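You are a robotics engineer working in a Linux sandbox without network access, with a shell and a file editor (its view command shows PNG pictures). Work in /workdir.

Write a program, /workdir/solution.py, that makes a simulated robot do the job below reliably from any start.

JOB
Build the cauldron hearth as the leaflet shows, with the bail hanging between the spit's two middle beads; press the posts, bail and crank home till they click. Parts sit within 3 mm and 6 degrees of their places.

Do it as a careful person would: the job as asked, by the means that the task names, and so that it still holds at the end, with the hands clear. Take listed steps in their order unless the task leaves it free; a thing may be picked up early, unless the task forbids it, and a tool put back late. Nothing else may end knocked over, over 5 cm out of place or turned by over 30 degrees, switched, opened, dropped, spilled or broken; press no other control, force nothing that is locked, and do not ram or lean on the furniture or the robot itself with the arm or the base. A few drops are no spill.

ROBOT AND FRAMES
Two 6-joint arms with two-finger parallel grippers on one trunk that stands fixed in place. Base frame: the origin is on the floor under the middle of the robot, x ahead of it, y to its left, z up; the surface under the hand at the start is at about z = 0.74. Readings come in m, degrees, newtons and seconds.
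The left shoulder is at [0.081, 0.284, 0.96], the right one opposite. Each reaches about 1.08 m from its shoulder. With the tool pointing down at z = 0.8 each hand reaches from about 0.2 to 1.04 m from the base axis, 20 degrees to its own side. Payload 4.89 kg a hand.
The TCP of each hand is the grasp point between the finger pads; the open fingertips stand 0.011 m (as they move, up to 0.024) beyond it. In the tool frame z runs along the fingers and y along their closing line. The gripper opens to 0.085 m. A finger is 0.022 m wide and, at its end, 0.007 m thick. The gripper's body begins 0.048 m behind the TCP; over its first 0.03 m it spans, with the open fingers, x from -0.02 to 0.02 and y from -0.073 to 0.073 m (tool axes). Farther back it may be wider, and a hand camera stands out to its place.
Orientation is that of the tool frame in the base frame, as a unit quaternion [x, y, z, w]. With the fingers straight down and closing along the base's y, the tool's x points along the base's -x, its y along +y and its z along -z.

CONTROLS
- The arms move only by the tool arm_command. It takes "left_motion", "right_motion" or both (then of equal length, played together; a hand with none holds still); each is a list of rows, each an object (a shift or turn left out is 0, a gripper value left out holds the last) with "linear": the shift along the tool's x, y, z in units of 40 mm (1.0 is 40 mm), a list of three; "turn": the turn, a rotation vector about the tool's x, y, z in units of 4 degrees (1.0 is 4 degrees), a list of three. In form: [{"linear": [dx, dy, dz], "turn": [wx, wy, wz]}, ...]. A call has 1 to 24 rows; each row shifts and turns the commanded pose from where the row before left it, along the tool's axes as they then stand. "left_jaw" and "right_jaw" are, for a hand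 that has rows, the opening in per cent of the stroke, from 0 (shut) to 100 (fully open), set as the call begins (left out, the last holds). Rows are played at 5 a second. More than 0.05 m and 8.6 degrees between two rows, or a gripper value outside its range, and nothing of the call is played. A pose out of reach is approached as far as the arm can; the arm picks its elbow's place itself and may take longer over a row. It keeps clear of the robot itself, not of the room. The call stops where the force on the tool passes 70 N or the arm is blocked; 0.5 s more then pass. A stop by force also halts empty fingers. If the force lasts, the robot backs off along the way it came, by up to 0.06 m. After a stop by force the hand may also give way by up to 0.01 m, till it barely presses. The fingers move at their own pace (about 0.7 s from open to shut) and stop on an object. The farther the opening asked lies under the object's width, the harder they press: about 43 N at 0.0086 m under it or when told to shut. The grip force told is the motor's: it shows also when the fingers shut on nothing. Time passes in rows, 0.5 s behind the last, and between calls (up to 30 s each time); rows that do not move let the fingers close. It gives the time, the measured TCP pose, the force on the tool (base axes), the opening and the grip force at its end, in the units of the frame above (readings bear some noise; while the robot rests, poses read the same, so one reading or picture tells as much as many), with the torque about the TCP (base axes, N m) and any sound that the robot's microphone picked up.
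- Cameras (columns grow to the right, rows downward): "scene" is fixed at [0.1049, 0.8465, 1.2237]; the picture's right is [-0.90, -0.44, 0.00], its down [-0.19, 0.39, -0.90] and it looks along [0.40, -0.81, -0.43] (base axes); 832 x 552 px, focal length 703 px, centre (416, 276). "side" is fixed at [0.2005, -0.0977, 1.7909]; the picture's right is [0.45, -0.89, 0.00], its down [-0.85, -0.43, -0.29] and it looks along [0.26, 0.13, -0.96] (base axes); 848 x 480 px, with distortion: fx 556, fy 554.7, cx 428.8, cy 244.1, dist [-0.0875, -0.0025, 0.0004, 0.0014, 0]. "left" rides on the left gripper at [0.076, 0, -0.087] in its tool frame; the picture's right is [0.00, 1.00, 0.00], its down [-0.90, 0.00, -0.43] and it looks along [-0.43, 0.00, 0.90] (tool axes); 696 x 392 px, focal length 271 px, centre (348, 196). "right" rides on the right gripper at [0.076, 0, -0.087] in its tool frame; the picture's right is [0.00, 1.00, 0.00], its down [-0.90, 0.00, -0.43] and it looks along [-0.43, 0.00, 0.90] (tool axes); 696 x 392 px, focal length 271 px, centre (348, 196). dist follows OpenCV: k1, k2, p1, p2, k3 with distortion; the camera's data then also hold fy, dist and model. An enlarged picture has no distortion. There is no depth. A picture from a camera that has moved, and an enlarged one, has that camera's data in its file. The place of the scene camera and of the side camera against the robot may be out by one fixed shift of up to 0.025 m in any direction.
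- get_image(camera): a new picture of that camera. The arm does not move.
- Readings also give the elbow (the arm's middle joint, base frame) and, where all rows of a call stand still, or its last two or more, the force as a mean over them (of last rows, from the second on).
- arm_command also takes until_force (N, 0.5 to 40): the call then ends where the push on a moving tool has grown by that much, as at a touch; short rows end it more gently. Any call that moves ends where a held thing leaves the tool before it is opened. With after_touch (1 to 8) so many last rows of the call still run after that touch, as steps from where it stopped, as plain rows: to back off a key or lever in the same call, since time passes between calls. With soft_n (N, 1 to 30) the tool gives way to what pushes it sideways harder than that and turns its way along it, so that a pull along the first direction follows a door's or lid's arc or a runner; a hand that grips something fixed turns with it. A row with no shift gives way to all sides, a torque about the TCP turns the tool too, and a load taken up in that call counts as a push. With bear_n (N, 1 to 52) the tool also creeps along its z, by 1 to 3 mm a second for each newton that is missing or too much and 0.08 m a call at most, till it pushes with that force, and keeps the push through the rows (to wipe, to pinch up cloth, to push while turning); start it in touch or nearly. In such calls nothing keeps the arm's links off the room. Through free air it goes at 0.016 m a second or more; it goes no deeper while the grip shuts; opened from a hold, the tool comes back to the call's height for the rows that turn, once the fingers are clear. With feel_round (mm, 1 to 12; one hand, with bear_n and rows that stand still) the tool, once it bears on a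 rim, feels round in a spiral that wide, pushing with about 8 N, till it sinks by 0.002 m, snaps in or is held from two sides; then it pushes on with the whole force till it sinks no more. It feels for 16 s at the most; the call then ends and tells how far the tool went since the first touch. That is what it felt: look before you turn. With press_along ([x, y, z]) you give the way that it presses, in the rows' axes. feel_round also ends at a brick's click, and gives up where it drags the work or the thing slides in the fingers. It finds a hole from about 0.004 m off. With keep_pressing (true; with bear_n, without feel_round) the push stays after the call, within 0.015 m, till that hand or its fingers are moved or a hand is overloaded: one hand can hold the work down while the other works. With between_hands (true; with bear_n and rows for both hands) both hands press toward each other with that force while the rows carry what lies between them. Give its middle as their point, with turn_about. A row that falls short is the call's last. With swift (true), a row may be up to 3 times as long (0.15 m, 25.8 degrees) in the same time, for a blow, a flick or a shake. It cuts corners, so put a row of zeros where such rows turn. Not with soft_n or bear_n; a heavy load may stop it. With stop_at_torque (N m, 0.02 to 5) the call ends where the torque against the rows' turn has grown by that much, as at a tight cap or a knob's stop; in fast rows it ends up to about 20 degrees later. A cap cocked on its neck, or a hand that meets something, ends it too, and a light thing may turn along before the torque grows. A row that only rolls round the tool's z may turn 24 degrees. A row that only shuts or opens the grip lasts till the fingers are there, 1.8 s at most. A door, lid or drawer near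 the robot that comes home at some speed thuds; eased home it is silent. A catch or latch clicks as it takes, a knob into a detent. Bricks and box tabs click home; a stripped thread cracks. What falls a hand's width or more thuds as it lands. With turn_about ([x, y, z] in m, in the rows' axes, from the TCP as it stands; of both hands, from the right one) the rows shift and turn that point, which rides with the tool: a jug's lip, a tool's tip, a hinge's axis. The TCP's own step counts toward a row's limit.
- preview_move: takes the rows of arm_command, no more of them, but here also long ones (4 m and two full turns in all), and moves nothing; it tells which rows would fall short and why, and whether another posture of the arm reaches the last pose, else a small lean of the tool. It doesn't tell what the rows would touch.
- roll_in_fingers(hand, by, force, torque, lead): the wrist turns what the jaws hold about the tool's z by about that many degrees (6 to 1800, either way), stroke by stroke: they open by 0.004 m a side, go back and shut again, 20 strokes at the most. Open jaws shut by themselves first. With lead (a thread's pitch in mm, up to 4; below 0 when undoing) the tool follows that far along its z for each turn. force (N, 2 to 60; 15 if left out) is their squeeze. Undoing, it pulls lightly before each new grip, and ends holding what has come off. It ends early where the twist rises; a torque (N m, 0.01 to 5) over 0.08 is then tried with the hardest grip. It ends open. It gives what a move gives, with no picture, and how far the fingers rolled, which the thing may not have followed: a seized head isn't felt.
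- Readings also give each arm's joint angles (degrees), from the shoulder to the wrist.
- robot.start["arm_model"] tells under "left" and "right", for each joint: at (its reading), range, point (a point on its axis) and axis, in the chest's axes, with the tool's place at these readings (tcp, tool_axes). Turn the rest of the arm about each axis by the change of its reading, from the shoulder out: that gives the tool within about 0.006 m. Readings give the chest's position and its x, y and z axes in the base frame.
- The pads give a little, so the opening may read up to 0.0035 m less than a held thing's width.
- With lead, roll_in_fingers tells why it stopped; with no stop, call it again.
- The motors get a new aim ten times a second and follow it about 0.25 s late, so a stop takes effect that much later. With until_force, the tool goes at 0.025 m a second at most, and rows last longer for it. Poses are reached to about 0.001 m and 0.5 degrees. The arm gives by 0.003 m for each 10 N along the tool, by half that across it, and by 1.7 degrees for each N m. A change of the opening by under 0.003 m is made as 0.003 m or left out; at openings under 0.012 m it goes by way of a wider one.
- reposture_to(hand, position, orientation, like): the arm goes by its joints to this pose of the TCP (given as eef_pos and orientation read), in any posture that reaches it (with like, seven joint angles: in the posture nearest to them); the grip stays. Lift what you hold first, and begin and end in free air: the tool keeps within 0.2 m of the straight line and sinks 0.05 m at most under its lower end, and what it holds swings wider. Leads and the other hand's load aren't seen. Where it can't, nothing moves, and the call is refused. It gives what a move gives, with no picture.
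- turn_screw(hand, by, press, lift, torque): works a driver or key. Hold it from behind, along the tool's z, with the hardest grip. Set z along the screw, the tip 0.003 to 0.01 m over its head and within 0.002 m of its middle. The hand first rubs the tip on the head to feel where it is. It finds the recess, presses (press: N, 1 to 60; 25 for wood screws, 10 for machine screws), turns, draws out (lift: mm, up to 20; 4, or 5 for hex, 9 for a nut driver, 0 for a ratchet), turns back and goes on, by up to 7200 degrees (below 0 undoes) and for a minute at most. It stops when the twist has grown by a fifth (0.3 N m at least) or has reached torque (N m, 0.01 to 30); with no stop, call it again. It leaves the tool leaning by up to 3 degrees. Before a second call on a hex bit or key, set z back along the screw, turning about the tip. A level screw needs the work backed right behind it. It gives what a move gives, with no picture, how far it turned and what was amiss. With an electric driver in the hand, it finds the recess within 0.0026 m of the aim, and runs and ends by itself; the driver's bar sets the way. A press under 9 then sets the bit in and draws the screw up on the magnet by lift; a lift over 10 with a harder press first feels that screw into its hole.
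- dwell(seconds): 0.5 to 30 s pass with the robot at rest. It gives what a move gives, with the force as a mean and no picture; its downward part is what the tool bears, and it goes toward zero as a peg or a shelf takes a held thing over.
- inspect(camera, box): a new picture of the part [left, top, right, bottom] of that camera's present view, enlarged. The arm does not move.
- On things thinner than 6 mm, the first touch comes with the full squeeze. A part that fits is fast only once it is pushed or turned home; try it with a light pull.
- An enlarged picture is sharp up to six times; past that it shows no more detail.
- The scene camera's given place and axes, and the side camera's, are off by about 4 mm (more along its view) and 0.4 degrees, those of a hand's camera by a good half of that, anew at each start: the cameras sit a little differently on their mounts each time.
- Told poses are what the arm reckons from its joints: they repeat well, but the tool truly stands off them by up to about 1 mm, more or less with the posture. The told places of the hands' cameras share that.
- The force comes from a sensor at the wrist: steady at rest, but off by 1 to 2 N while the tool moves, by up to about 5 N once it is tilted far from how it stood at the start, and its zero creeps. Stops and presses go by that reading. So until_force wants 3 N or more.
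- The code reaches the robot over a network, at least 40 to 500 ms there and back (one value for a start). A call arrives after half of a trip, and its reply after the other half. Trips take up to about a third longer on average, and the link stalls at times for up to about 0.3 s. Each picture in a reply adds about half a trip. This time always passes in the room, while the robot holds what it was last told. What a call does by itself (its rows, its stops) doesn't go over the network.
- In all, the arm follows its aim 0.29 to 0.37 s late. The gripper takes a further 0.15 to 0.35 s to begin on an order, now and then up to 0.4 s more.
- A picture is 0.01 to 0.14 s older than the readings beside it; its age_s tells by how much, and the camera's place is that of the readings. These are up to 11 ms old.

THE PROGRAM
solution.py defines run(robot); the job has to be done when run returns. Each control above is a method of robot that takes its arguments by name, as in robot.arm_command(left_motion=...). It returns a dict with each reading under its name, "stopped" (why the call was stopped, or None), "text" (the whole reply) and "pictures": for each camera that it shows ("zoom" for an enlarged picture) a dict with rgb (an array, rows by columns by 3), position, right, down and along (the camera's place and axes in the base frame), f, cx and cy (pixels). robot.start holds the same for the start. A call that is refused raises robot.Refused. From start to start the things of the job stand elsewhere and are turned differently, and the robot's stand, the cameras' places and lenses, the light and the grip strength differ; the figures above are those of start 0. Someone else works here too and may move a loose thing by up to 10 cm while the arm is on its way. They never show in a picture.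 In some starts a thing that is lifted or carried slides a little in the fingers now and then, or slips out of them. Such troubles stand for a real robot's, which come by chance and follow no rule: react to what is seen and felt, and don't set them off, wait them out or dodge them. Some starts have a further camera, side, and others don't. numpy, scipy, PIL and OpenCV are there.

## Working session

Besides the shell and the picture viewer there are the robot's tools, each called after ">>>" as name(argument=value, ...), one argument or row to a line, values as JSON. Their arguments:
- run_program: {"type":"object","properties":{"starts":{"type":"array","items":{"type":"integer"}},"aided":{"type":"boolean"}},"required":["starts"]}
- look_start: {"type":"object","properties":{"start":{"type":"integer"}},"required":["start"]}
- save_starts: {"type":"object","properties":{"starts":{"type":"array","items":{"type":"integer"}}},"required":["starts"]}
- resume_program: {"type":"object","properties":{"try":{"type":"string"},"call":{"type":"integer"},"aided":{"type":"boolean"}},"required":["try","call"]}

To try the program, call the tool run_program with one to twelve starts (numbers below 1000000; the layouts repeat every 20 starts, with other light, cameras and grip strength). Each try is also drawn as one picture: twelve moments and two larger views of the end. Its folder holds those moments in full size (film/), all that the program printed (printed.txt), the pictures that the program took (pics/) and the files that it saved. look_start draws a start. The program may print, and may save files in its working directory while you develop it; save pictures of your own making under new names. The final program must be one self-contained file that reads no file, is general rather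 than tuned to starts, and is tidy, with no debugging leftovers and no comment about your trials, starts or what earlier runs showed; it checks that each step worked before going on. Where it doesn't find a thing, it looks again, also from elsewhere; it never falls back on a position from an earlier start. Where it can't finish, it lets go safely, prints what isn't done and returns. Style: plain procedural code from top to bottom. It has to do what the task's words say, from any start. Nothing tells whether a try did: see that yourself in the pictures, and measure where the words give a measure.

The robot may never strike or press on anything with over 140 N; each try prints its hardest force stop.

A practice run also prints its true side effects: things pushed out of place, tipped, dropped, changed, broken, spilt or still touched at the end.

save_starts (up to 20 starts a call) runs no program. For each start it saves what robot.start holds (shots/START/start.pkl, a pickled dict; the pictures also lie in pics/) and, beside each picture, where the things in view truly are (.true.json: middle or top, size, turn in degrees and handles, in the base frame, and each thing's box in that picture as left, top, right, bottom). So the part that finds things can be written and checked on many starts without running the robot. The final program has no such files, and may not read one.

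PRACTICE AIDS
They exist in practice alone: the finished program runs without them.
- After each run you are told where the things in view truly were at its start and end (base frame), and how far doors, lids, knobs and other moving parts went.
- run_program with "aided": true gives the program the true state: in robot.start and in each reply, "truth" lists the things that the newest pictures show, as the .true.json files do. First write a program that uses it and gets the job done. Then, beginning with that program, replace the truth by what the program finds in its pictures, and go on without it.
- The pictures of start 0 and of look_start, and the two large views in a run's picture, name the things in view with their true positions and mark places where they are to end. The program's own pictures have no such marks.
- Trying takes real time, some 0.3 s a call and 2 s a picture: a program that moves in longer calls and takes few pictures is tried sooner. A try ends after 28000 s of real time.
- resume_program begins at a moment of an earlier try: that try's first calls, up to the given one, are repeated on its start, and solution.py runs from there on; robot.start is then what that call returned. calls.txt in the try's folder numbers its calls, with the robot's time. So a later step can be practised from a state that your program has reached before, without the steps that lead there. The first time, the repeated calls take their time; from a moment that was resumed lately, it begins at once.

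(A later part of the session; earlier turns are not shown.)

```bash
cd /workdir/dev/src; cat 10_geom.py 20_shapes.py 30_parts.py
```

```text
import cv2
import numpy as np
from scipy.spatial import cKDTree
from scipy.spatial.transform import Rotation

MM = 0.001
X, Y, Z = np.eye(3)


# ---------------------------------------------------------------- poses (4 x 4 matrices)

def shift(*v):
    T = np.eye(4)
    T[:3, 3] = np.ravel(v)
    return T


def turn(axis, degrees):
    T = np.eye(4)
    T[:3, :3] = Rotation.from_rotvec(unit(axis) * np.radians(degrees)).as_matrix()
    return T


def unit(v):
    v = np.asarray(v, float)
    return v / np.maximum(np.linalg.norm(v, axis=-1, keepdims=True), 1e-12)


def length(v):
    return float(np.linalg.norm(v))


def inv(T):
    return np.linalg.inv(T)


def apply(T, points):
    return np.asarray(points, float) @ T[:3, :3].T + T[:3, 3]


def frame(origin, z, x):
    """The pose at origin with this z axis and its x axis as near to x as can be."""
    z = unit(z)
    y = unit(np.cross(z, x))
    T = shift(origin)
    T[:3, :3] = np.column_stack([np.cross(y, z), y, z])
    return T


def nudged(T, twist):
    """T shifted by twist[:3] and turned about its own origin by twist[3:], both in base axes."""
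    out = shift(T[:3, 3] + twist[:3])
    out[:3, :3] = Rotation.from_rotvec(twist[3:]).as_matrix() @ T[:3, :3]
    return out


def twist_between(A, B):
    return np.r_[B[:3, 3] - A[:3, 3], Rotation.from_matrix(B[:3, :3] @ A[:3, :3].T).as_rotvec()]


def angle(a, b):
    return float(np.degrees(np.arccos(np.clip(unit(a) @ unit(b), -1, 1))))


def heading(v):
    return float(np.degrees(np.arctan2(v[1], v[0])))


def bearing(degrees):
    return np.array([np.cos(np.radians(degrees)), np.sin(np.radians(degrees)), 0.0])


# ---------------------------------------------------------------- triangle meshes (sizes in mm)

def solid(points, faces):
    points, faces = np.asarray(points, float) * MM, np.asarray(faces)
    if np.linalg.det(points[faces]).sum() < 0:
        faces = faces[:, ::-1]
    return points, faces


def band(rings, sides):
    """The faces that join so many rings of so many points each."""
    i, j = np.meshgrid(np.arange(rings - 1) * sides, np.arange(sides))
    a, b = (i + j).ravel(), (i + (j + 1) % sides).ravel()
    return np.r_[np.c_[a, b, b + sides], np.c_[a, b + sides, a + sides]]


def lathe(profile, sides=32):
    """A solid turned about z from (radius, height) pairs: a ring if they make a loop, else closed at both ends."""
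    if profile[0] != profile[-1]:
        profile = [(0.01, profile[0][1])] + list(profile) + [(0.01, profile[-1][1])]
    a = np.arange(sides) * 2 * np.pi / sides
    points = np.concatenate([np.c_[r * np.cos(a), r * np.sin(a), np.full(sides, z)] for r, z in profile])
    return solid(points, band(len(profile), sides))


def plate(outline, low, high):
    """An anticlockwise outline in x and y, drawn out along z."""
    outline, n = np.array(outline, float), len(outline)
    left, cap = list(range(n)), []
    while len(left) > 2:
        ear = left[:3]
        a, b, c = outline[ear]
        others = outline[left[3:]]
        covered = (side_of(a, b, others) > 0) & (side_of(b, c, others) > 0) & (side_of(c, a, others) >= 0)
        if side_of(a, b, c) > 0 and not covered.any():
            cap.append(ear)
            left.pop(1)
        left = left[1:] + left[:1]
    points = np.r_[np.c_[outline, np.full(n, low)], np.c_[outline, np.full(n, high)]]
    return solid(points, np.r_[band(2, n), np.array(cap)[:, ::-1], np.array(cap) + n])


def side_of(a, b, p):
    return (b[..., 0] - a[..., 0]) * (p[..., 1] - a[..., 1]) - (b[..., 1] - a[..., 1]) * (p[..., 0] - a[..., 0])


def mirrored(half):
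    return list(half) + [(-x, y) for x, y in half[::-1] if x > 0]


def block(x, y, z):
    return plate([(x[0], y[0]), (x[1], y[0]), (x[1], y[1]), (x[0], y[1])], *z)


def placed(piece, T):
    return apply(T, piece[0]), piece[1]


def at(x, y, z=0.0):
    return shift(x * MM, y * MM, z * MM)


def rod(a, b, radius):
    along = np.subtract(b, a)
    piece = lathe([(radius, 0), (radius, length(along))], 16)
    return placed(piece, frame(np.multiply(a, MM), along, [0.1, 1, 0]))


def ring(radius, z, x=0.0, y=0.0):
    return [(x + radius * np.cos(a), y + radius * np.sin(a), z) for a in np.arange(32) * np.pi / 16]


def oblong(x, y, half_x, half_y, z=0.0):
    return [(x + i * half_x, y + j * half_y, z) for i, j in ((-1, -1), (1, -1), (1, 1), (-1, 1))]


def shape(pieces, drawn=(), crease=50, rough=(0, 0)):
    """Joins pieces into one mesh with its edges. drawn: closed lines that show on its faces.

    rough: by how much the real surface strays from it, and from what radius on.
    """
    starts = np.cumsum([0] + [len(points) for points, _ in pieces])
    points = np.concatenate([points for points, _ in pieces])
    faces = np.concatenate([faces + start for (_, faces), start in zip(pieces, starts)])
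    corners = points[faces]
    normals = unit(np.cross(corners[:, 1] - corners[:, 0], corners[:, 2] - corners[:, 0]))
    sides = np.sort(faces[:, [0, 1, 1, 2, 2, 0]].reshape(-1, 2), axis=1)
    order = np.lexsort(sides.T)
    twin = (sides[order[:-1]] == sides[order[1:]]).all(1)
    first, second = order[:-1][twin], order[1:][twin]
    bend = (normals[first // 3] * normals[second // 3]).sum(1)
    first, second, bend = first[bend < 0.99999], second[bend < 0.99999], bend[bend < 0.99999]
    lines = [np.stack([loop, np.roll(loop, 1, axis=0)], 1) * MM for loop in map(np.array, drawn)]
    return dict(points=points, faces=faces, normals=normals, edges=points[sides[first]],
                beside=np.c_[first // 3, second // 3], sharp=bend < np.cos(np.radians(crease)),
                lines=np.concatenate(lines + [np.zeros((0, 2, 3))]), rough=np.multiply(rough, MM))


def cloud(pieces, gap=2.5):
    """Points about gap mm apart on the faces and edges of these pieces."""
    form, chance, gap = shape(pieces), np.random.default_rng(0), gap * MM
    corners = form['points'][form['faces']]
    areas = np.linalg.norm(np.cross(corners[:, 1] - corners[:, 0], corners[:, 2] - corners[:, 0]), axis=1) / 2
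    picked = chance.choice(len(areas), int(6 * areas.sum() / gap ** 2), p=areas / areas.sum())
    points = [np.linspace(a, b, int(length(b - a) / gap) + 2) for a, b in form['edges'][form['sharp']]]
    points.append((corners[picked] * chance.dirichlet(np.ones(3), len(picked))[..., None]).sum(1))
    points = np.concatenate(points)
    return points[np.unique(np.round(points / gap), axis=0, return_index=True)[1]]


# ---------------------------------------------------------------- the kit (sizes in mm)

ON_EDGE = turn(X, 90)
PEGS = dict(stone=[36 * bearing(72 * k)[:2] for k in range(5)], broom=[(46, 76)], pumpkin=[(-46, 76), (-46, -76)])
PLUG_SEAT = at(0, 0, 11.5) @ turn(Z, 30)
BAIL_SEAT = at(0, 0, 31.5)


def kind(pieces, colour=None, core=(0,), drawn=(), crease=50, symmetry=0, rests=(Z,), gap=2.5, rough=(0, 0), holder=(), twins=()):
    """A kind of thing. core: the pieces that have its colour. symmetry: how many turns about z look alike, 0 if all.

    rests: for each way that it can lie, which of its directions is up. twins: turns that leave it looking nearly the same.
    holder: what it stands in, the first way up, till it is taken out and becomes the kind under 'bare'.
    """
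    inner = []
    for k in core:
        points = cloud([pieces[k]], gap)
        for corners, _ in holder:
            points = points[((points < corners.min(0) - MM) | (points > corners.max(0) + MM)).any(1)]
        for point in points[np.random.default_rng(1).choice(len(points), 48 // len(core))]:
            inner.append(points[np.linalg.norm(points - point, axis=1) < 8 * MM].mean(0))
    points = cloud(pieces, gap)
    middle = (points.min(0) + points.max(0)) / 2
    entry = dict(form=shape(pieces + list(holder), drawn, crease, rough), colour=colour, core=np.array(inner), cloud=points,
                 middle=middle, centre=points.mean(0), radius=np.linalg.norm(points - middle, axis=1).max(),
                 symmetry=symmetry, rests=rests, twins=twins, lift=0.0)
    if holder:
        stand = cloud(holder)
        entry.update(rests=rests[:1], holder=stand, lift=(points @ rests[0]).min() - (stand @ rests[0]).min(),
                     bare=kind(pieces, colour, core, drawn, crease, symmetry, rests[1:], gap, rough, (), twins))
    return entry


def cut_out(half, thickness):
    return placed(plate(mirrored(half), -thickness / 2, thickness / 2), ON_EDGE)


def gear(inner, outer, colour, rests):
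    rim = lathe([(inner + 1, 0), (outer, 0), (outer, 2.4), (inner, 2.4), (inner, 0), (inner + 1, 0)])
    hub = lathe([(3, 0), (5.4, 0), (5.4, 9.6), (5, 10), (2.4, 10), (1.9, 9.5), (1.9, 0.5), (2.4, 0), (3, 0)], 24)
    teeth = [(outer + 1) * bearing(a) for a in range(0, 360, 8)]
    entry = kind([rim, hub], colour, (0, 0, 1), crease=35, rough=(1, outer - 0.5), rests=rests)
    entry['cloud'] = np.r_[entry['cloud'], np.multiply(teeth, MM), (teeth + 2.4 * Z) * MM]
    return entry


def catalogue():
    peg = lathe([(2.95, 0), (2.95, 6.4), (2.35, 7)], 12)
    bead = [(5.8 * np.cos(a), 5.5 * np.sin(a)) for a in np.radians(np.arange(-67.5, 90, 22.5))]
    dome = [(14 * np.cos(a), 26.2 + 14 * np.sin(a)) for a in np.radians(np.arange(0, 90, 15))]
    bubble = lathe([(3.2 * np.cos(a), 3.2 * np.sin(a)) for a in np.radians(np.arange(0, 90, 22.5))], 16)
    lug = lathe([(4.4, 27.5), (4.4, 38), (2.2, 38), (2.2, 29)], 16)
    pot = [lathe([(12, 5), (20.5, 8.7), (27.4, 18.2), (28.95, 26.2), (27, 34.8), (23.4, 42.5), (25.4, 44.5),
                  (25.4, 46.3), (25.1, 47), (21, 47), (20, 45.9), (20, 11.5)])]
    pot += [placed(lug, at(x, 0)) for x in (-32.1, 32.1)]
    pot += [placed(lathe([(2, 0), (3, 8)], 10), turn(Z, a) @ at(15.7, 0)) for a in (45, 135, 225, 315)]
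    plug = [lathe([(18, 0), (19.4, 1.5), (19.4, 29.6), (18, 31.1), (7.05, 31.2), (7.05, 42), (5, 48.2)])]
    plug += [placed(bubble, turn(Z, a) @ at(13.25, 0, 31)) for a in range(0, 360, 60)]
    bail = [rod((x, 0, 25.5), (0, 0, 62.3), 1.4) for x in (-32, 32)] + [rod((x, 0, 0), (x, 0, 25.5), 1.4) for x in (-32, 32)]
    askew = [turn(Z, a) for a in (9, -9, 18, -18)]
    return {
        'mat': kind([block((-259, 259), (-359, 359), (-6, 0))], 'mat', symmetry=2, gap=40),
        'leaflet': kind([placed(block((0, 3), (-210, 210), (8, 305)), turn(Y, 30)), block((0, 197), (-210, 210), (0, 2)),
                         placed(plate([(8, 2), (190, 2), (125, 200)], -150, 150), ON_EDGE)], 'white', symmetry=1, gap=10),
        'base': kind([block((-66, 66), (-100, 100), (-16, 0))] + [placed(peg, at(*p)) for p in sum(PEGS.values(), [])],
                     'slate', symmetry=1, gap=3.5,
                     drawn=[ring(18.4, 0), oblong(0, 72, 12.15, 3.15), oblong(0, -72, 12.15, 3.15),
                            oblong(48, -72, 3.15, 9.15)]),
        'light': kind([lathe([(16.8, 0), (18, 1.2), (18, 13.8), (16.8, 15)]),
                       lathe([(2.4, 15), (4, 19), (3.6, 24), (0.2, 33)], 12)], 'ember', crease=35,
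                      rests=(Z, X, X - Z)),
        'stone': kind([lathe([(9.7, 0), (10.7, 4.3), (10.6, 10), (8.7, 13.3), (5, 15)], 24)], 'grey', crease=60, rough=(0.7, 4.5),
                      drawn=[ring(3.1, 0)], rests=(Z, X, -Z)),
        'pumpkin': kind([lathe([(10, 0), (12.5, 3.7), (13.8, 9.4), (12.5, 15.4), (8.5, 19.3), (3, 20)], 24),
                         lathe([(2.2, 19), (2.2, 25)], 10)], 'orange', crease=60, rough=(0.5, 4.5),
                        drawn=[ring(3.1, 0)], rests=(Z, X, 0.7 * X - Z)),
        'broom': kind([lathe([(10.7, 0), (9.8, 13.8), (6.8, 27.2), (4.5, 33.4)], 24),
                       lathe([(2.33, 33.4), (2.33, 92)], 12)], 'straw', crease=60, rests=(Z, X + 0.09 * Z)),
        'headstone': kind([cut_out([(9, -9.5), (9, 0), (14, 0)] + dome + [(0, 40.2)], 6)], 'white', symmetry=2,
                          rests=(Z, Z, Y), holder=[block((-15.3, 15.3), (-9.3, 9.3), (-9.5, 0))]),
        'post': kind([cut_out([(11, -9.5), (12, -8.5), (12, 0), (18, 0), (18, 5), (8, 22), (7, 120), (12, 144), (7.5, 144),
                               (1.85, 134), (1.85, 131.3), (0.8, 130)], 6)], 'brown', symmetry=2, rests=(Z, Y, Z),
                     holder=[block((-24.3, 24.3), (-9.3, 9.3), (-9.5, 14.5))]),
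        'cauldron': kind(pot, 'black', (0, 0, 1, 2), crease=40, symmetry=2, twins=askew),
        'full cauldron': kind(pot + [placed(piece, PLUG_SEAT) for piece in plug] + [placed(piece, BAIL_SEAT) for piece in bail],
                              'black', (0, 0, 1, 2), crease=40, symmetry=2, rests=(Z, Y), twins=askew),
        'plug': kind(plug, 'green', crease=35, symmetry=6, rests=(Z, X, X - 0.77 * Z), twins=[turn(Z, a) for a in (15, 30, 45)]),
        'bail': kind(bail, 'wire', (0, 1), symmetry=2, rests=(Z, Y, Z), gap=1.5,
                     holder=[block((x - 7, x + 7), (-7, 7), (0, 14)) for x in (-32, 32)]),
        'spit': kind([placed(lathe(bead, 20), at(0, 0, z)) for z in (-63.3, -7.4, 7.4, 63.3)]
                     + [lathe([(1.65, -84), (1.65, 108)], 16)], 'red', (0, 1, 2, 3), rests=(X, X), twins=[turn(X, 180)],
                     holder=[block((-15.5, 4), (-10, 10), (z - 4, z + 4)) for z in (-35, 35)]),
        'big gear': gear(13.1, 17.5, 'brass', (Z, -Z)),
        'little gear': gear(8.7, 11.5, 'steel', (Z, -Z, X - Z)),
        'crank': kind([lathe([(7, 0), (7, 13), (6, 14)]), block((5, 22.7), (-3.25, 3.25), (0.5, 5)),
                       placed(lathe([(3.2, 0.3), (3.2, 18.3), (2.5, 19)], 20), at(20.8, 0))], 'red', (0, 0, 1, 2),
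                      crease=35, symmetry=1, gap=1.5,
                      rests=(Y - 0.186 * X, -Y - 0.186 * X, Z, 0.2 * X - Z)),
    }


KINDS = catalogue()
KINDS['post']['bare']['colour'] = 'bark'
```

```bash
cd /workdir/dev/src; cat 40_fit.py 45_find.py
```

```text
# ---------------------------------------------------------------- fitting shapes to pictures

def as_view(picture, camera):
    told = shift(picture['position'])
    axes = np.column_stack([picture['right'], picture['down'], picture['along']])
    told[:3, :3] = Rotation.from_matrix(axes).as_matrix()
    lab = cv2.cvtColor(picture['rgb'].astype(np.float32) / 255, cv2.COLOR_RGB2Lab)
    return dict(pose=told @ camera['correction'], told=told, camera=camera, f=picture['f'], rgb=picture['rgb'],
                centre=np.array([picture['cx'], picture['cy']]) - 0.5,
                lab=cv2.GaussianBlur(lab, (0, 0), 0.8) * np.float32([1, 1.5, 1.5]), screens=[])


def project(view, points):
    """Pixels and depths of points of the base frame."""
    c = apply(inv(view['pose']), points)
    return c[..., :2] / np.maximum(c[..., 2:], 1e-3) * view['f'] + view['centre'], c[..., 2]


def rays(view, pixels):
    flat = (np.asarray(pixels, float) - view['centre']) / view['f']
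    return np.concatenate([flat, np.ones_like(flat[..., :1])], -1) @ view['pose'][:3, :3].T


def on_level(view, pixels, z):
    d, eye = rays(view, pixels), view['pose'][:3, 3]
    return eye + d * (z - eye[2]) / d[..., 2:]


def in_picture(view, pixels, margin=3):
    size = np.array(view['rgb'].shape[1::-1])
    return ((pixels > margin) & (pixels < size - 1 - margin)).all(-1)


def sample(image, pixels):
    pixels = pixels.astype(np.float32)
    return cv2.remap(image, pixels[..., 0], pixels[..., 1], cv2.INTER_LINEAR, borderMode=cv2.BORDER_REPLICATE)


def facing(form, T, view):
    eye = apply(inv(T), view['pose'][:3, 3])
    return ((eye - form['points'][form['faces'][:, 0]]) * form['normals']).sum(1) > 0


def hidden(view, points, solids):
    """Which points lie behind one of the solids, given as (shape, pose)."""
    pixels, depth = project(view, points)
    out = np.zeros(len(points), bool)
    for form, T in solids:
        uv, z = project(view, apply(T, form['points']))
        faces = form['faces'][facing(form, T, view) & (z[form['faces']] > 0.01).all(1)]
        corners = uv[faces]
        low, high = corners.min(1), corners.max(1)
        i, j = np.nonzero((pixels[:, :1] >= low[:, 0]) & (pixels[:, :1] <= high[:, 0])
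                          & (pixels[:, 1:] >= low[:, 1]) & (pixels[:, 1:] <= high[:, 1]))
        a, b, c = corners[j].transpose(1, 0, 2)
        shares = np.c_[side_of(b, c, pixels[i]), side_of(c, a, pixels[i]), side_of(a, b, pixels[i])]
        shares /= np.minimum(shares.sum(1, keepdims=True), -1e-12)
        nearness = (shares / z[faces[j]]).sum(1)
        out[i[(shares > 0).all(1) & (nearness * (depth[i] - 0.4 * MM) > 1)]] = True
    return out


def outline(view, form, T, others=(), count=260):
    """Points on the visible edges of a shape: its frame's coordinates and each edge's normal in the picture."""
    front = facing(form, T, view)[form['beside']]
    shown = (front[:, 0] != front[:, 1]) | (form['sharp'] & front.any(1))
    edges = np.r_[form['edges'][shown], form['lines']]
    ends, depth = project(view, apply(T, edges))
    step = ends[:, 1] - ends[:, 0]
    span = np.linalg.norm(step, axis=1) * (depth > 0.02).all(1)
    total = np.cumsum(span)
    marks = np.arange(0.5, min(total[-1] / 2.5, 20 * count)) * max(2.5, total[-1] / (20 * count))
    k = np.minimum(np.searchsorted(total, marks), len(span) - 1)
    points = edges[k, 1] + (edges[k, 0] - edges[k, 1]) * ((total[k] - marks) / np.maximum(span[k], 1e-9))[:, None]
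    keep = np.flatnonzero(in_picture(view, project(view, apply(T, points))[0]))
    keep = keep[::len(keep) // (2 * count) + 1]
    keep = keep[~hidden(view, apply(T, points[keep]), [(form, T)] + list(others) + view['screens'])]
    return points[keep], unit(step[k[keep]] @ [[0, 1], [-1, 0]])


def edge_strength(view, pixels, normals, reach):
    """How sharply the colour changes along each normal, out to reach pixels on both sides."""
    gap = max(0.7, reach / 30)
    offsets = np.arange(-np.ceil(reach / gap) - 2, np.ceil(reach / gap) + 3) * gap
    lines = pixels[:, None] + normals[:, None] * offsets[:, None]
    along = (normals @ [[0, 1], [-1, 0]])[:, None]
    colour = sum(sample(view['lab'], lines + along * s) for s in (-3, -1.5, 0, 1.5, 3)) / 5
    sideways = (sample(view['lab'], lines + along * 1.5) - sample(view['lab'], lines - along * 1.5)) / 3
    across = np.linalg.norm(colour[:, 2:] - colour[:, :-2], axis=2) / (2 * gap)
    strength = across - 0.5 * np.linalg.norm(sideways[:, 1:-1], axis=2)
    return offsets[1:-1], np.maximum(strength, 0) * in_picture(view, lines[:, 1:-1], 1), across


def edges_near(view, pixels, normals, reach):
    """The four clearest edges along each normal: their offsets in pixels and their clearness from 0 to 1."""
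    offsets, strength, across = edge_strength(view, pixels, normals, reach)
    before, here, after = across[:, :-2], across[:, 1:-1], across[:, 2:]
    peaks = np.where((here > before) & (here >= after), strength[:, 1:-1], 0)
    exact = offsets[1:-1] + (offsets[1] - offsets[0]) * (after - before) / np.maximum(
        2 * (2 * here - before - after), 1e-6)
    best = np.argsort(-peaks, axis=1)[:, :4]
    peaks = np.take_along_axis(peaks, best, 1)
    return np.take_along_axis(exact, best, 1) * (peaks > 0), peaks ** 2 / (peaks ** 2 + 1.2 ** 2)


def body(form, T, slack_mm, slack_degrees, axes=None, only_in=None):
    """A shape to be fitted, with how far it may be off along and about the axes of a pose, or else the base frame's."""
    axes = shift(T[:3, 3]) if axes is None else axes
    slack = np.r_[np.ones(3) * slack_mm * MM, np.radians(np.ones(3) * slack_degrees)]
    carry = np.eye(6)
    carry[:3, 3:] = np.cross(np.eye(3), axes[:3, 3] - T[:3, 3]).T
    carry = np.kron(np.eye(2), axes[:3, :3].T) @ carry / slack[:, None]
    return dict(form=form, pose=T, guess=T, trust=carry.T @ carry, only_in=only_in)


def matches(view, item, others, reach):
    """Edges near a body's outline (offsets in m), and how a shift or turn of the body changes the offsets."""
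    local, normals = outline(view, item['form'], item['pose'], others)
    if len(local) < 8:
        return None
    points = apply(item['pose'], local)
    pixels, depth = project(view, points)
    pixel, (rough, beyond) = np.median(depth) / view['f'], item['form']['rough']
    offsets, clearness = edges_near(view, pixels, normals, max(3.0, reach / pixel, 2.5 * rough / pixel))
    push = np.c_[normals, -(normals * (pixels - view['centre'])).sum(1) / view['f']] @ view['pose'][:3, :3].T
    return dict(points=points, push=push, offsets=offsets * (depth / view['f'])[:, None], clearness=clearness,
                blur=np.maximum(pixel, rough * (np.hypot(local[:, :1], local[:, 1:2]) > beyond)))


def lever(match, origin):
    return np.c_[match['push'], np.cross(match['points'] - origin, match['push'])]


def fit(views, bodies, reach=3 * MM, cameras=()):
    """Moves the bodies till their outlines lie on the pictures' edges, and scores each by the share that does.

    cameras: (views, slack in mm, slack in degrees) for views whose common camera may be off too.
    """
    cameras = [(group, body(None, np.eye(4), mm, degrees)) for group, mm, degrees in cameras]
    unknowns = list(bodies) + [error for _, error in cameras]
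    size = 6 * len(unknowns)
    reaches = [reach * 0.6 ** k for k in range(12) if reach * 0.6 ** k > 0.5 * MM] + [0.5 * MM, 0.4 * MM]
    for reach in reaches:
        found = []
        for view in views:
            present = [b for b in bodies if b['only_in'] is None or b['only_in'] is view]
            for item in present:
                n = [b is item for b in bodies].index(True)
                match = matches(view, item, [(b['form'], b['pose']) for b in present if b is not item], reach)
                if match is None:
                    continue
                J = np.zeros((len(match['points']), size))
                J[:, 6 * n:6 * n + 6] = lever(match, item['pose'][:3, 3])
                for k, (group, _) in enumerate(cameras, len(bodies)):
                    if any(view is member for member in group):
                        J[:, 6 * k:6 * k + 6] = -lever(match, view['pose'][:3, 3]) @ np.kron(
                            np.eye(2), view['pose'][:3, :3])
                found.append((item, match, J))
        step = np.zeros(size)
        for width in reach * np.array([0.6, 0.5, 0.4, 0.35]):
            H, g = np.zeros((size, size)), np.zeros(size)
            for n, item in enumerate(unknowns):
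                H[6 * n:6 * n + 6, 6 * n:6 * n + 6] = item['trust']
                g[6 * n:6 * n + 6] = item['trust'] @ twist_between(item['pose'], item['guess'])
            for _, match, J in found:
                spread = np.maximum(width, 0.7 * match['blur'])
                odds = match['clearness'] * np.exp(-0.5 * ((match['offsets'] - (J @ step)[:, None]) / spread) ** 2)
                odds *= min(1.0, 60 / len(J)) / (odds.sum(1, keepdims=True) + 0.15) / spread ** 2
                H += J.T @ (J * odds.sum(1)[:, None])
                g += J.T @ (odds * match['offsets']).sum(1)
            step = np.linalg.solve(H, g)
        for n, item in enumerate(unknowns):
            item['pose'] = nudged(item['pose'], step[6 * n:6 * n + 6])
            item['doubt'] = np.sqrt(np.diag(np.linalg.inv(H))[6 * n:6 * n + 6])
        for k, (group, _) in enumerate(cameras, len(bodies)):
            for view in group:
                view['pose'] = view['pose'] @ nudged(np.eye(4), step[6 * k:6 * k + 6])
    for item in bodies:
        hits = [(m['clearness'] * (abs(m['offsets'] - (J @ step)[:, None]) < np.maximum(0.3 * MM, m['blur']))).max(1)
                for owner, m, J in found if owner is item]
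        item['scores'] = [float(h.mean()) for h in hits]
        item['score'] = float(np.concatenate(hits).mean()) if hits else 0.0



# ---------------------------------------------------------------- finding things

# Against the mat: log(red / green), log(blue / green) and log(brightness), as (middle, spread).
COLOURS = dict(mat=((0, 0, -0.1), (0.025, 0.025, 0.4)), table=((0.23, -0.23, 0), (0.04, 0.05, 0.4)),
               white=((0.07, -0.02, 0.1), (0.025, 0.06, 0.6)), grey=((0.062, 0.015, 0), (0.025, 0.03, 0.45)),
               slate=((0.035, 0.04, -0.5), (0.03, 0.03, 0.3)), black=((0.06, 0.05, -1.5), (0.06, 0.06, 0.6)),
               ember=((0.8, -0.36, -0.4), (0.12, 0.2, 0.5)), orange=((0.66, -0.8, -0.35), (0.09, 0.18, 0.5)),
               straw=((0.24, -0.63, -0.45), (0.08, 0.16, 0.4)), brown=((0.3, -0.22, -1.1), (0.09, 0.1, 0.35)),
               green=((-0.49, -0.9, 0), (0.15, 0.35, 0.5)), red=((0.9, -0.06, -0.8), (0.25, 0.12, 0.45)),
               brass=((0.19, -0.44, -0.3), (0.07, 0.11, 0.6)), wire=((0.04, -0.03, -0.6), (0.15, 0.15, 0.25)),
               steel=((0.07, 0.01, 0.1), (0.032, 0.045, 1.0)), bark=((0.27, -0.15, -0.75), (0.09, 0.1, 0.5)))
PALE = ('white', 'grey', 'steel')
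WORKSPACE = np.array([[0.15, -0.65], [1.05, 0.65]])
ROOM = {}
THINGS = []


def tint(view):
    level = np.log(cv2.GaussianBlur(view['rgb'].astype(np.float32), (0, 0), 1.0) + 4)
    return np.dstack([level[..., 0] - level[..., 1], level[..., 2] - level[..., 1], level[..., 1]])


def colour_cast(views):
    """The mat's hue as a camera shows it: the one that is common together with the table's."""
    hues = np.concatenate([tint(view)[::4, ::4, :2].reshape(-1, 2) for view in views])
    counts = cv2.GaussianBlur(np.histogram2d(*hues.T, bins=200, range=[(-1, 1)] * 2)[0], (0, 0), 1.5)
    both = counts * np.roll(counts, np.round(np.multiply(COLOURS['table'][0][:2], -100)).astype(int), (0, 1))
    return (np.array(np.unravel_index(both.argmax(), both.shape)) - 99.5) / 100


def likeness(view, colour):
    """How much each pixel has this colour, from 0 to 1, and whether nothing is in front of it."""
    values = tint(view) - np.float32([*view['camera']['cast'], 0])
    values[view['rgb'].min(2) > 235, :2] = COLOURS['steel'][0][:2]
    plain = np.minimum(*[np.linalg.norm(values[..., :2] - COLOURS[c][0][:2], axis=2) for c in ('mat', 'table')]) < 0.04
    if colour == 'wire':
        values[..., 2] -= cv2.morphologyEx(values[..., 2], cv2.MORPH_CLOSE, np.ones((int(view['f'] / 40),) * 2))
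    else:
        values[..., 2] -= np.median(values[..., 2][plain] if plain.any() else values[..., 2])
    middle, spread = np.float32(COLOURS[colour])
    clear = np.pad(np.ones(np.subtract(plain.shape, 2), np.float32), 1)
    for form, T in view['screens']:
        pixels, depth = project(view, apply(T, form['points']))
        for face in form['faces'][(depth[form['faces']] > 0.01).all(1)]:
            cv2.fillConvexPoly(clear, np.round(pixels[face]).astype(np.int32), 0)
    clear = cv2.erode(clear, np.ones((int(view['f'] / 90) | 1,) * 2))
    return np.dstack([np.exp(-0.5 * (((values - middle) / spread) ** 2).sum(2)) * clear, clear])


def ground(points):
    """The height of the table, the mat or the base under each point."""
    height = np.full(np.shape(points)[:-1], ROOM['table'])
    for name in ('mat', 'base'):
        if name in ROOM:
            local, half = apply(inv(ROOM[name]['pose']), points), KINDS[name]['form']['points'].max(0)
            height[(abs(local[..., :2]) < half[:2]).all(-1)] = ROOM[name]['pose'][2, 3]
    return height


def resting(entry, up):
    """The pose of a kind that lies with this direction up, over the origin of a floor."""
    T = inv(frame([0, 0, 0], up, X if abs(unit(up)[0]) < 0.9 else Z))
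    return shift(*-apply(T, entry['centre'])[:2], entry['lift'] - apply(T, entry['cloud'])[:, 2].min()) @ T


def laid(entry, T):
    """T as a thing would lie there: on its nearest side, and tipped if it reaches over an edge."""
    ups = list(unit(entry['rests']))
    if entry['symmetry'] not in (1, 2):
        ups = [turn(Z, heading(T[2, :3]))[:3, :3] @ up for up in ups]
    elif entry['symmetry'] == 2:
        ups += [up * [-1, -1, 1] for up in ups]
    centre = apply(T, entry['centre'])

    def set_down(pose, tip):
        pose = shift(centre) @ tip @ shift(-apply(pose, entry['centre'])) @ pose
        points = apply(pose, entry['cloud'])
        return shift(0, 0, entry['lift'] + (ground(points) - points[:, 2]).max()) @ pose

    def height(pose):
        return apply(pose, entry['centre'])[2]

    now = T[:3, :3] @ min(ups, key=lambda up: angle(up, T[2, :3]))
    T = set_down(T, turn(np.cross(now, Z), angle(now, Z)))
    tips = [turn(bearing(heading(ROOM['mat']['pose'][:3, 0]) + a), 3) for a in range(0, 360, 45)]
    for _ in range(0 if 'holder' in entry else 13):
        tipped = min((set_down(T, tip) for tip in tips), key=height)
        if height(tipped) > height(T) - 0.03 * MM:
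            break
        T = tipped
    return T


def ways_round(entry, up, step):
    """The turns about the vertical that look different for a kind that lies with this direction up."""
    full = 360 if angle(up, Z) % 180 > 1 else 360 / entry['symmetry'] if entry['symmetry'] else 1
    return [turn(Z, degrees) for degrees in np.arange(0, full, step)]


def plan_grid(low, high, cell):
    return np.stack(np.meshgrid(*[np.arange(a, b, cell) for a, b in zip(low, high)], [0.0], indexing='ij'), -1)[:, :, 0]


def agreement(views, images, points):
    """From 0 to 1, how well all the views that see each point show the images' colour there."""
    seen = np.array([sample(image, project(view, points)[0]) for view, image in zip(views, images)])
    logs = np.log(seen[..., 0] + 0.1) * seen[..., 1]
    return np.exp((logs.sum(0) + 0.1 * np.log(0.1)) / (seen[..., 1].sum(0) + 0.1)) - 0.1


def patch(views, colour, z):
    """The points of the largest patch of this colour at this height."""
    grid = plan_grid(*WORKSPACE, 3 * MM) + z * Z
    lit = (agreement(views, [likeness(view, colour) for view in views], grid) > 0.3).astype(np.uint8)
    lit = cv2.morphologyEx(cv2.morphologyEx(lit, cv2.MORPH_CLOSE, np.ones((3, 3))), cv2.MORPH_OPEN, np.ones((5, 5)))
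    labels = cv2.connectedComponents(lit)[1]
    return grid[labels == np.bincount(labels[labels > 0], minlength=1).argmax()]


def squared_up(points):
    """The pose in the middle of the tightest rectangle round level points, its x axis away from the robot."""
    middle, _, degrees = cv2.minAreaRect(np.float32(points[:, :2]))
    return shift(*middle, points[0, 2]) @ turn(Z, (degrees + 45) % 90 - 45)


def colour_peaks(entry, rests, views, count):
    """The likeliest poses of this kind, by where its colour shows in the pictures."""
    cell = 2.5 * MM
    grid = plan_grid(*WORKSPACE, cell)
    grid[..., 2] = ground(grid)
    images = [likeness(view, entry['colour']) for view in views]
    layers = {}

    def values(points, cells):
        steps = np.round(points / [cell, cell, 2 * cell]).astype(int)
        for k in set(steps[:, 2]) - set(layers):
            layers[k] = np.pad(agreement(views, images, grid + 2 * cell * k * Z), 60)
        return np.array([layers[k][cells[0] + i + 60, cells[1] + j + 60] for i, j, k in steps])

    support = sum(agreement(views, [likeness(view, colour) for view in views], grid) for colour in ('mat', 'table', 'slate'))
    support = cv2.morphologyEx(np.uint8(support > 0.3), cv2.MORPH_CLOSE, np.ones((29, 29)))
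    peaks = []
    for up in rests:
        rest = resting(entry, up)
        core, points = apply(rest, entry['core']), apply(rest, entry['cloud'])
        span = np.linalg.norm(points[:, :2], axis=1).max()
        ways = np.array([bearing(a) for a in range(0, 360, 15)])
        halo = points[(points @ ways.T).argmax(0)] + 3 * cell * ways
        halo[:, 2] = np.median(core[:, 2])
        lit = values(core[::6] * Z, np.indices(support.shape)).max(0) > 0.15
        cells = np.nonzero(cv2.dilate(np.uint8(lit), np.ones((int(min(span, 0.02) * 2 / cell) | 1,) * 2)) & support)
        turns = ways_round(entry, up, min(20, np.degrees(1.5 * cell / span)))
        scores = np.array([values(apply(T, core), cells).mean(0) - np.sort(values(apply(T, halo), cells), 0)[-4:].mean(0)
                           for T in turns])
        best, places = scores.max(0), grid[cells]
        for _ in range(count if len(best) else 0):
            k = best.argmax()
            if best[k] > 0.11:
                peaks.append((best[k], shift(places[k]) @ turns[scores[:, k].argmax()] @ rest))
            best[np.linalg.norm(places - places[k], axis=1) < 0.02] = 0
    return sorted(peaks, key=lambda peak: -peak[0])


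def leaning_peaks(entry, views, taken):
    """The likeliest poses of a thing that leans or lies on others, by where its colour shows away from the taken points."""
    cell, chance, core = 3 * MM, np.random.default_rng(len(views)), entry['core'] - entry['centre']
    images = [likeness(view, entry['colour']) for view in views]
    mat = cloud_of(ROOM['mat'])[:, :2]
    grid = plan_grid(mat.min(0), mat.max(0), cell)[:, :, None] + (ROOM['table'] + np.arange(0, 0.17, cell)[:, None]) * Z
    volume = np.dstack([agreement(views, images, grid[:, :, k]) for k in range(grid.shape[2])])
    volume *= (grid[..., 2] > ground(grid)) & (apply(inv(ROOM['leaflet']['pose']), grid)[..., 0] < -10 * MM)
    volume[volume > 0.1] *= taken.query(grid[volume > 0.1], distance_upper_bound=2.5 * MM)[0] > 1
    volume, lit = np.pad(volume, 1), grid[volume > max(0.2, 0.5 * volume.max())]
    if not len(lit):
        return []
    # Each first guess puts two points of the thing on two lit cells that are as far apart.
    pairs, spans = chance.choice(core, (2, 400000)), chance.choice(lit, (2, 400000))
    misfit = abs(np.linalg.norm(pairs[1] - pairs[0], axis=1) - np.linalg.norm(spans[1] - spans[0], axis=1))
    pairs, spans = pairs[:, misfit.argsort()[:30000]], spans[:, misfit.argsort()[:30000]]
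    turns = random_turns(spans[1] - spans[0], chance) * random_turns(pairs[1] - pairs[0], chance).inv()
    places = spans[0] - turns.apply(pairs[0])
    for spread in (0.005, 0.003, 0.002, 0.001, 0.001):
        cells = np.round((core @ turns.inv().as_matrix() + (places - grid[0, 0, 0])[:, None]) / cell).astype(int) + 1
        scores = volume[tuple(np.clip(cells, 0, np.array(volume.shape) - 1).T)].mean(0)
        left, kept = scores.copy(), []
        for _ in range(24):
            kept.append(left.argmax())
            apart = np.linalg.norm(places - places[kept[-1]], axis=1)
            left[apart < 0.015] *= 0.96
            left[(apart < 0.015) & ((turns * turns[kept[-1]].inv()).magnitude() < 0.5)] = 0
        peaks = [(scores[k], nudged(shift(places[k]), np.r_[0, 0, 0, turns[k].as_rotvec()]) @ shift(-entry['centre'])) for k in kept]
        jolts = chance.normal(0, spread, (400 * len(kept), 6)) * (np.arange(400 * len(kept)) >= len(kept))[:, None]
        turns = Rotation.from_rotvec(jolts[:, 3:] / entry['radius']) * turns[kept * 400]
        places = places[kept * 400] + jolts[:, :3]
    return [peak for peak in peaks if peak[0] > 0.11]


def random_turns(directions, chance):
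    """Turns that bring the z axis into each of these directions, and are otherwise left to chance."""
    z = unit(directions + chance.normal(0, 0.1 * MM, directions.shape))
    y = unit(np.cross(z, chance.normal(size=z.shape)))
    return Rotation.from_matrix(np.stack([np.cross(y, z), y, z], -1))


def middle_of(thing):
    return apply(thing['pose'], thing['kind']['middle'])


def cloud_of(*things):
    return np.concatenate([apply(thing['pose'], thing['kind']['cloud']) for thing in things])


def beside(things, *excepted):
    return [thing for thing in things if not any(thing is t for t in excepted)]


def family(thing):
    """A thing with all that is fitted to it."""
    return [thing] + [t for part in THINGS if part['on'] is thing for t in family(part)]


def move_thing(thing, T):
    change = T @ inv(thing['pose'])
    for member in family(thing):
        member['pose'] = change @ member['pose']


def solids_of(things):
    return [(thing['kind']['form'], thing['pose']) for thing in things]


def joined(things):
    """One shape for several things, in the frame of the first."""
    first = things[0]['kind']['form']
    pieces = [placed((form['points'], form['faces']), inv(things[0]['pose']) @ T) for form, T in solids_of(things)]
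    return dict(shape(pieces, crease=40), lines=first['lines']) if len(things) > 1 else first


def best_views(point, views):
    """The pictures that show a point in most detail."""
    views = [view for view in views if in_picture(view, project(view, point)[0], 10)]
    return sorted(views, key=lambda view: project(view, point)[1] / view['f'])[:4]


def colour_share(entry, T, views):
    """How much of a thing at T has its colour in the pictures, of what they show of it."""
    seen = [sample(likeness(view, entry['colour']), project(view, apply(T, entry['core']))[0][None]).mean((0, 1))
            for view in best_views(apply(T, entry['middle']), views)]
    coloured, shown = np.mean(seen or [(0.0, 1.0)], axis=0)
    return coloured / max(shown, 0.3)


def examine(entry, T, views, twins=True):
    """Fits a thing that rests near T to the pictures that show it best, and gives its score and its pose."""
    near = best_views(apply(T, entry['middle']), views) if entry['radius'] < 0.09 else views
    for reach, tilt, rise in ((10, 2, 1), (4, 4, 2), (1.5, 1, 1)):
        T = laid(entry, T)
        if reach < 2 and np.ptp(ground(apply(T, entry['cloud']))) == 0:
            tilt, rise = 0.2, 0.05
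        item = body(entry['form'], T, [4, 4, rise], [tilt, tilt, 20], shift(apply(T, entry['middle'])))
        fit(near, [item], reach * MM)
        T = item['pose']
    toppled = angle(entry['rests'][0], T[2, :3]) > 40 and entry['symmetry'] != 1 and len(entry['rests']) > 1
    trials = [(item['score'] - 0.12 * toppled, T)]
    for twin in entry['twins'] if twins else ():
        score, U = examine(entry, T @ twin, views, False)
        trials.append((score - 0.015, U))
    return max(trials, key=lambda trial: trial[0])


def examine_leaning(entry, T, views, without=()):
    """Fits a thing that leans or lies on others near T, and gives its score and its pose."""
    near = best_views(apply(T, entry['middle']), views) if entry['radius'] < 0.05 else views
    for reach in (6, 4, 1.5):
        item = body(entry['form'], T, reach, 2.5 * reach, shift(apply(T, entry['middle'])))
        fit(near, [item], reach * MM)
        T = item['pose']
    points = apply(T, entry['cloud'])
    sunk = points[:, 2].min() < ROOM['table'] or np.median(points[:, 2] - ground(points)) < 0
    gap = cKDTree(np.r_[obstacles(without).data, cloud_of(ROOM['base'])]).query(points)[0].min()
    return item['score'] - 0.14 - 0.3 * (sunk or gap > 4 * MM and entry is not KINDS['full cauldron']), T


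def find(entry, count, views, toppled):
    """The poses of up to count things of this kind, other than those whose places are known."""
    rests = entry['rests'] if toppled or entry['symmetry'] == 1 else entry['rests'][:1]
    taken = cKDTree(cloud_of(*THINGS))

    def vacant(T):
        return np.median(taken.query(apply(T, entry['core']))[0]) > 4 * MM

    def rated(peaks, examination):
        trials = [(min(1, score / 0.2), *examination(entry, T, views)) for score, T in peaks if vacant(T)]
        return [(colour * edges, T) for colour, edges, T in trials if vacant(T)]

    trials, poses = rated(colour_peaks(entry, rests, views, 9), examine), []
    if toppled and 'holder' not in entry and sum(score > 0.68 for score, _ in trials) < count:
        similar = [t for t in THINGS if t['kind']['colour'] in (PALE if entry['colour'] in PALE else [entry['colour']])]
        views = [dict(view, screens=view['screens'] + solids_of(similar)) for view in views]
        trials += rated(leaning_peaks(entry, views, taken), examine_leaning)
    for score, T in sorted(trials, key=lambda trial: -trial[0]):
        apart = all(length(apply(T, entry['centre']) - apply(U, entry['centre'])) > 0.018 for U in poses)
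        if score > 0.4 and apart and len(poses) < count:
            poses.append(T)
    return poses


def refit(thing, views):
    """Fits a loose thing anew, trying the other ways that it can lie too. False if it isn't there."""
    entry = thing['kind']
    trials = [examine(entry, thing['pose'], views, entry['symmetry'] > 0)]
    if trials[0][0] < 0.72 and 'holder' not in entry:
        trials.append(examine_leaning(entry, thing['pose'], views, family(thing)))
        if max(score for score, _ in trials) < 0.68 and colour_share(entry, trials[0][1], views) > 0.1:
            place = shift(apply(trials[0][1], entry['centre']))
            trials += [examine(entry, place @ spin @ resting(entry, up), views)
                       for up in entry['rests'] for spin in ways_round(entry, up, 30)]
    score, T = max(trials, key=lambda trial: trial[0])
    share = colour_share(entry, T, views)
    there = share > 0.15 and score + 0.4 * min(share, 0.5) > 0.52
    log('refit', thing['name'], round(score, 2), round(share, 2), 'moved', (apply(T, entry['centre']) - apply(thing['pose'], entry['centre'])) / MM, 'tilt', round(angle(T[:3, 2], Z), 1), len(trials), 'LEANS' * (len(trials) > 1 and T is trials[1][1]))
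    snap('refit_' + thing['name'], views if len(views) < 4 else [], [dict(form=entry['form'], pose=T)])
    if there:
        move_thing(thing, T)
    return there
```

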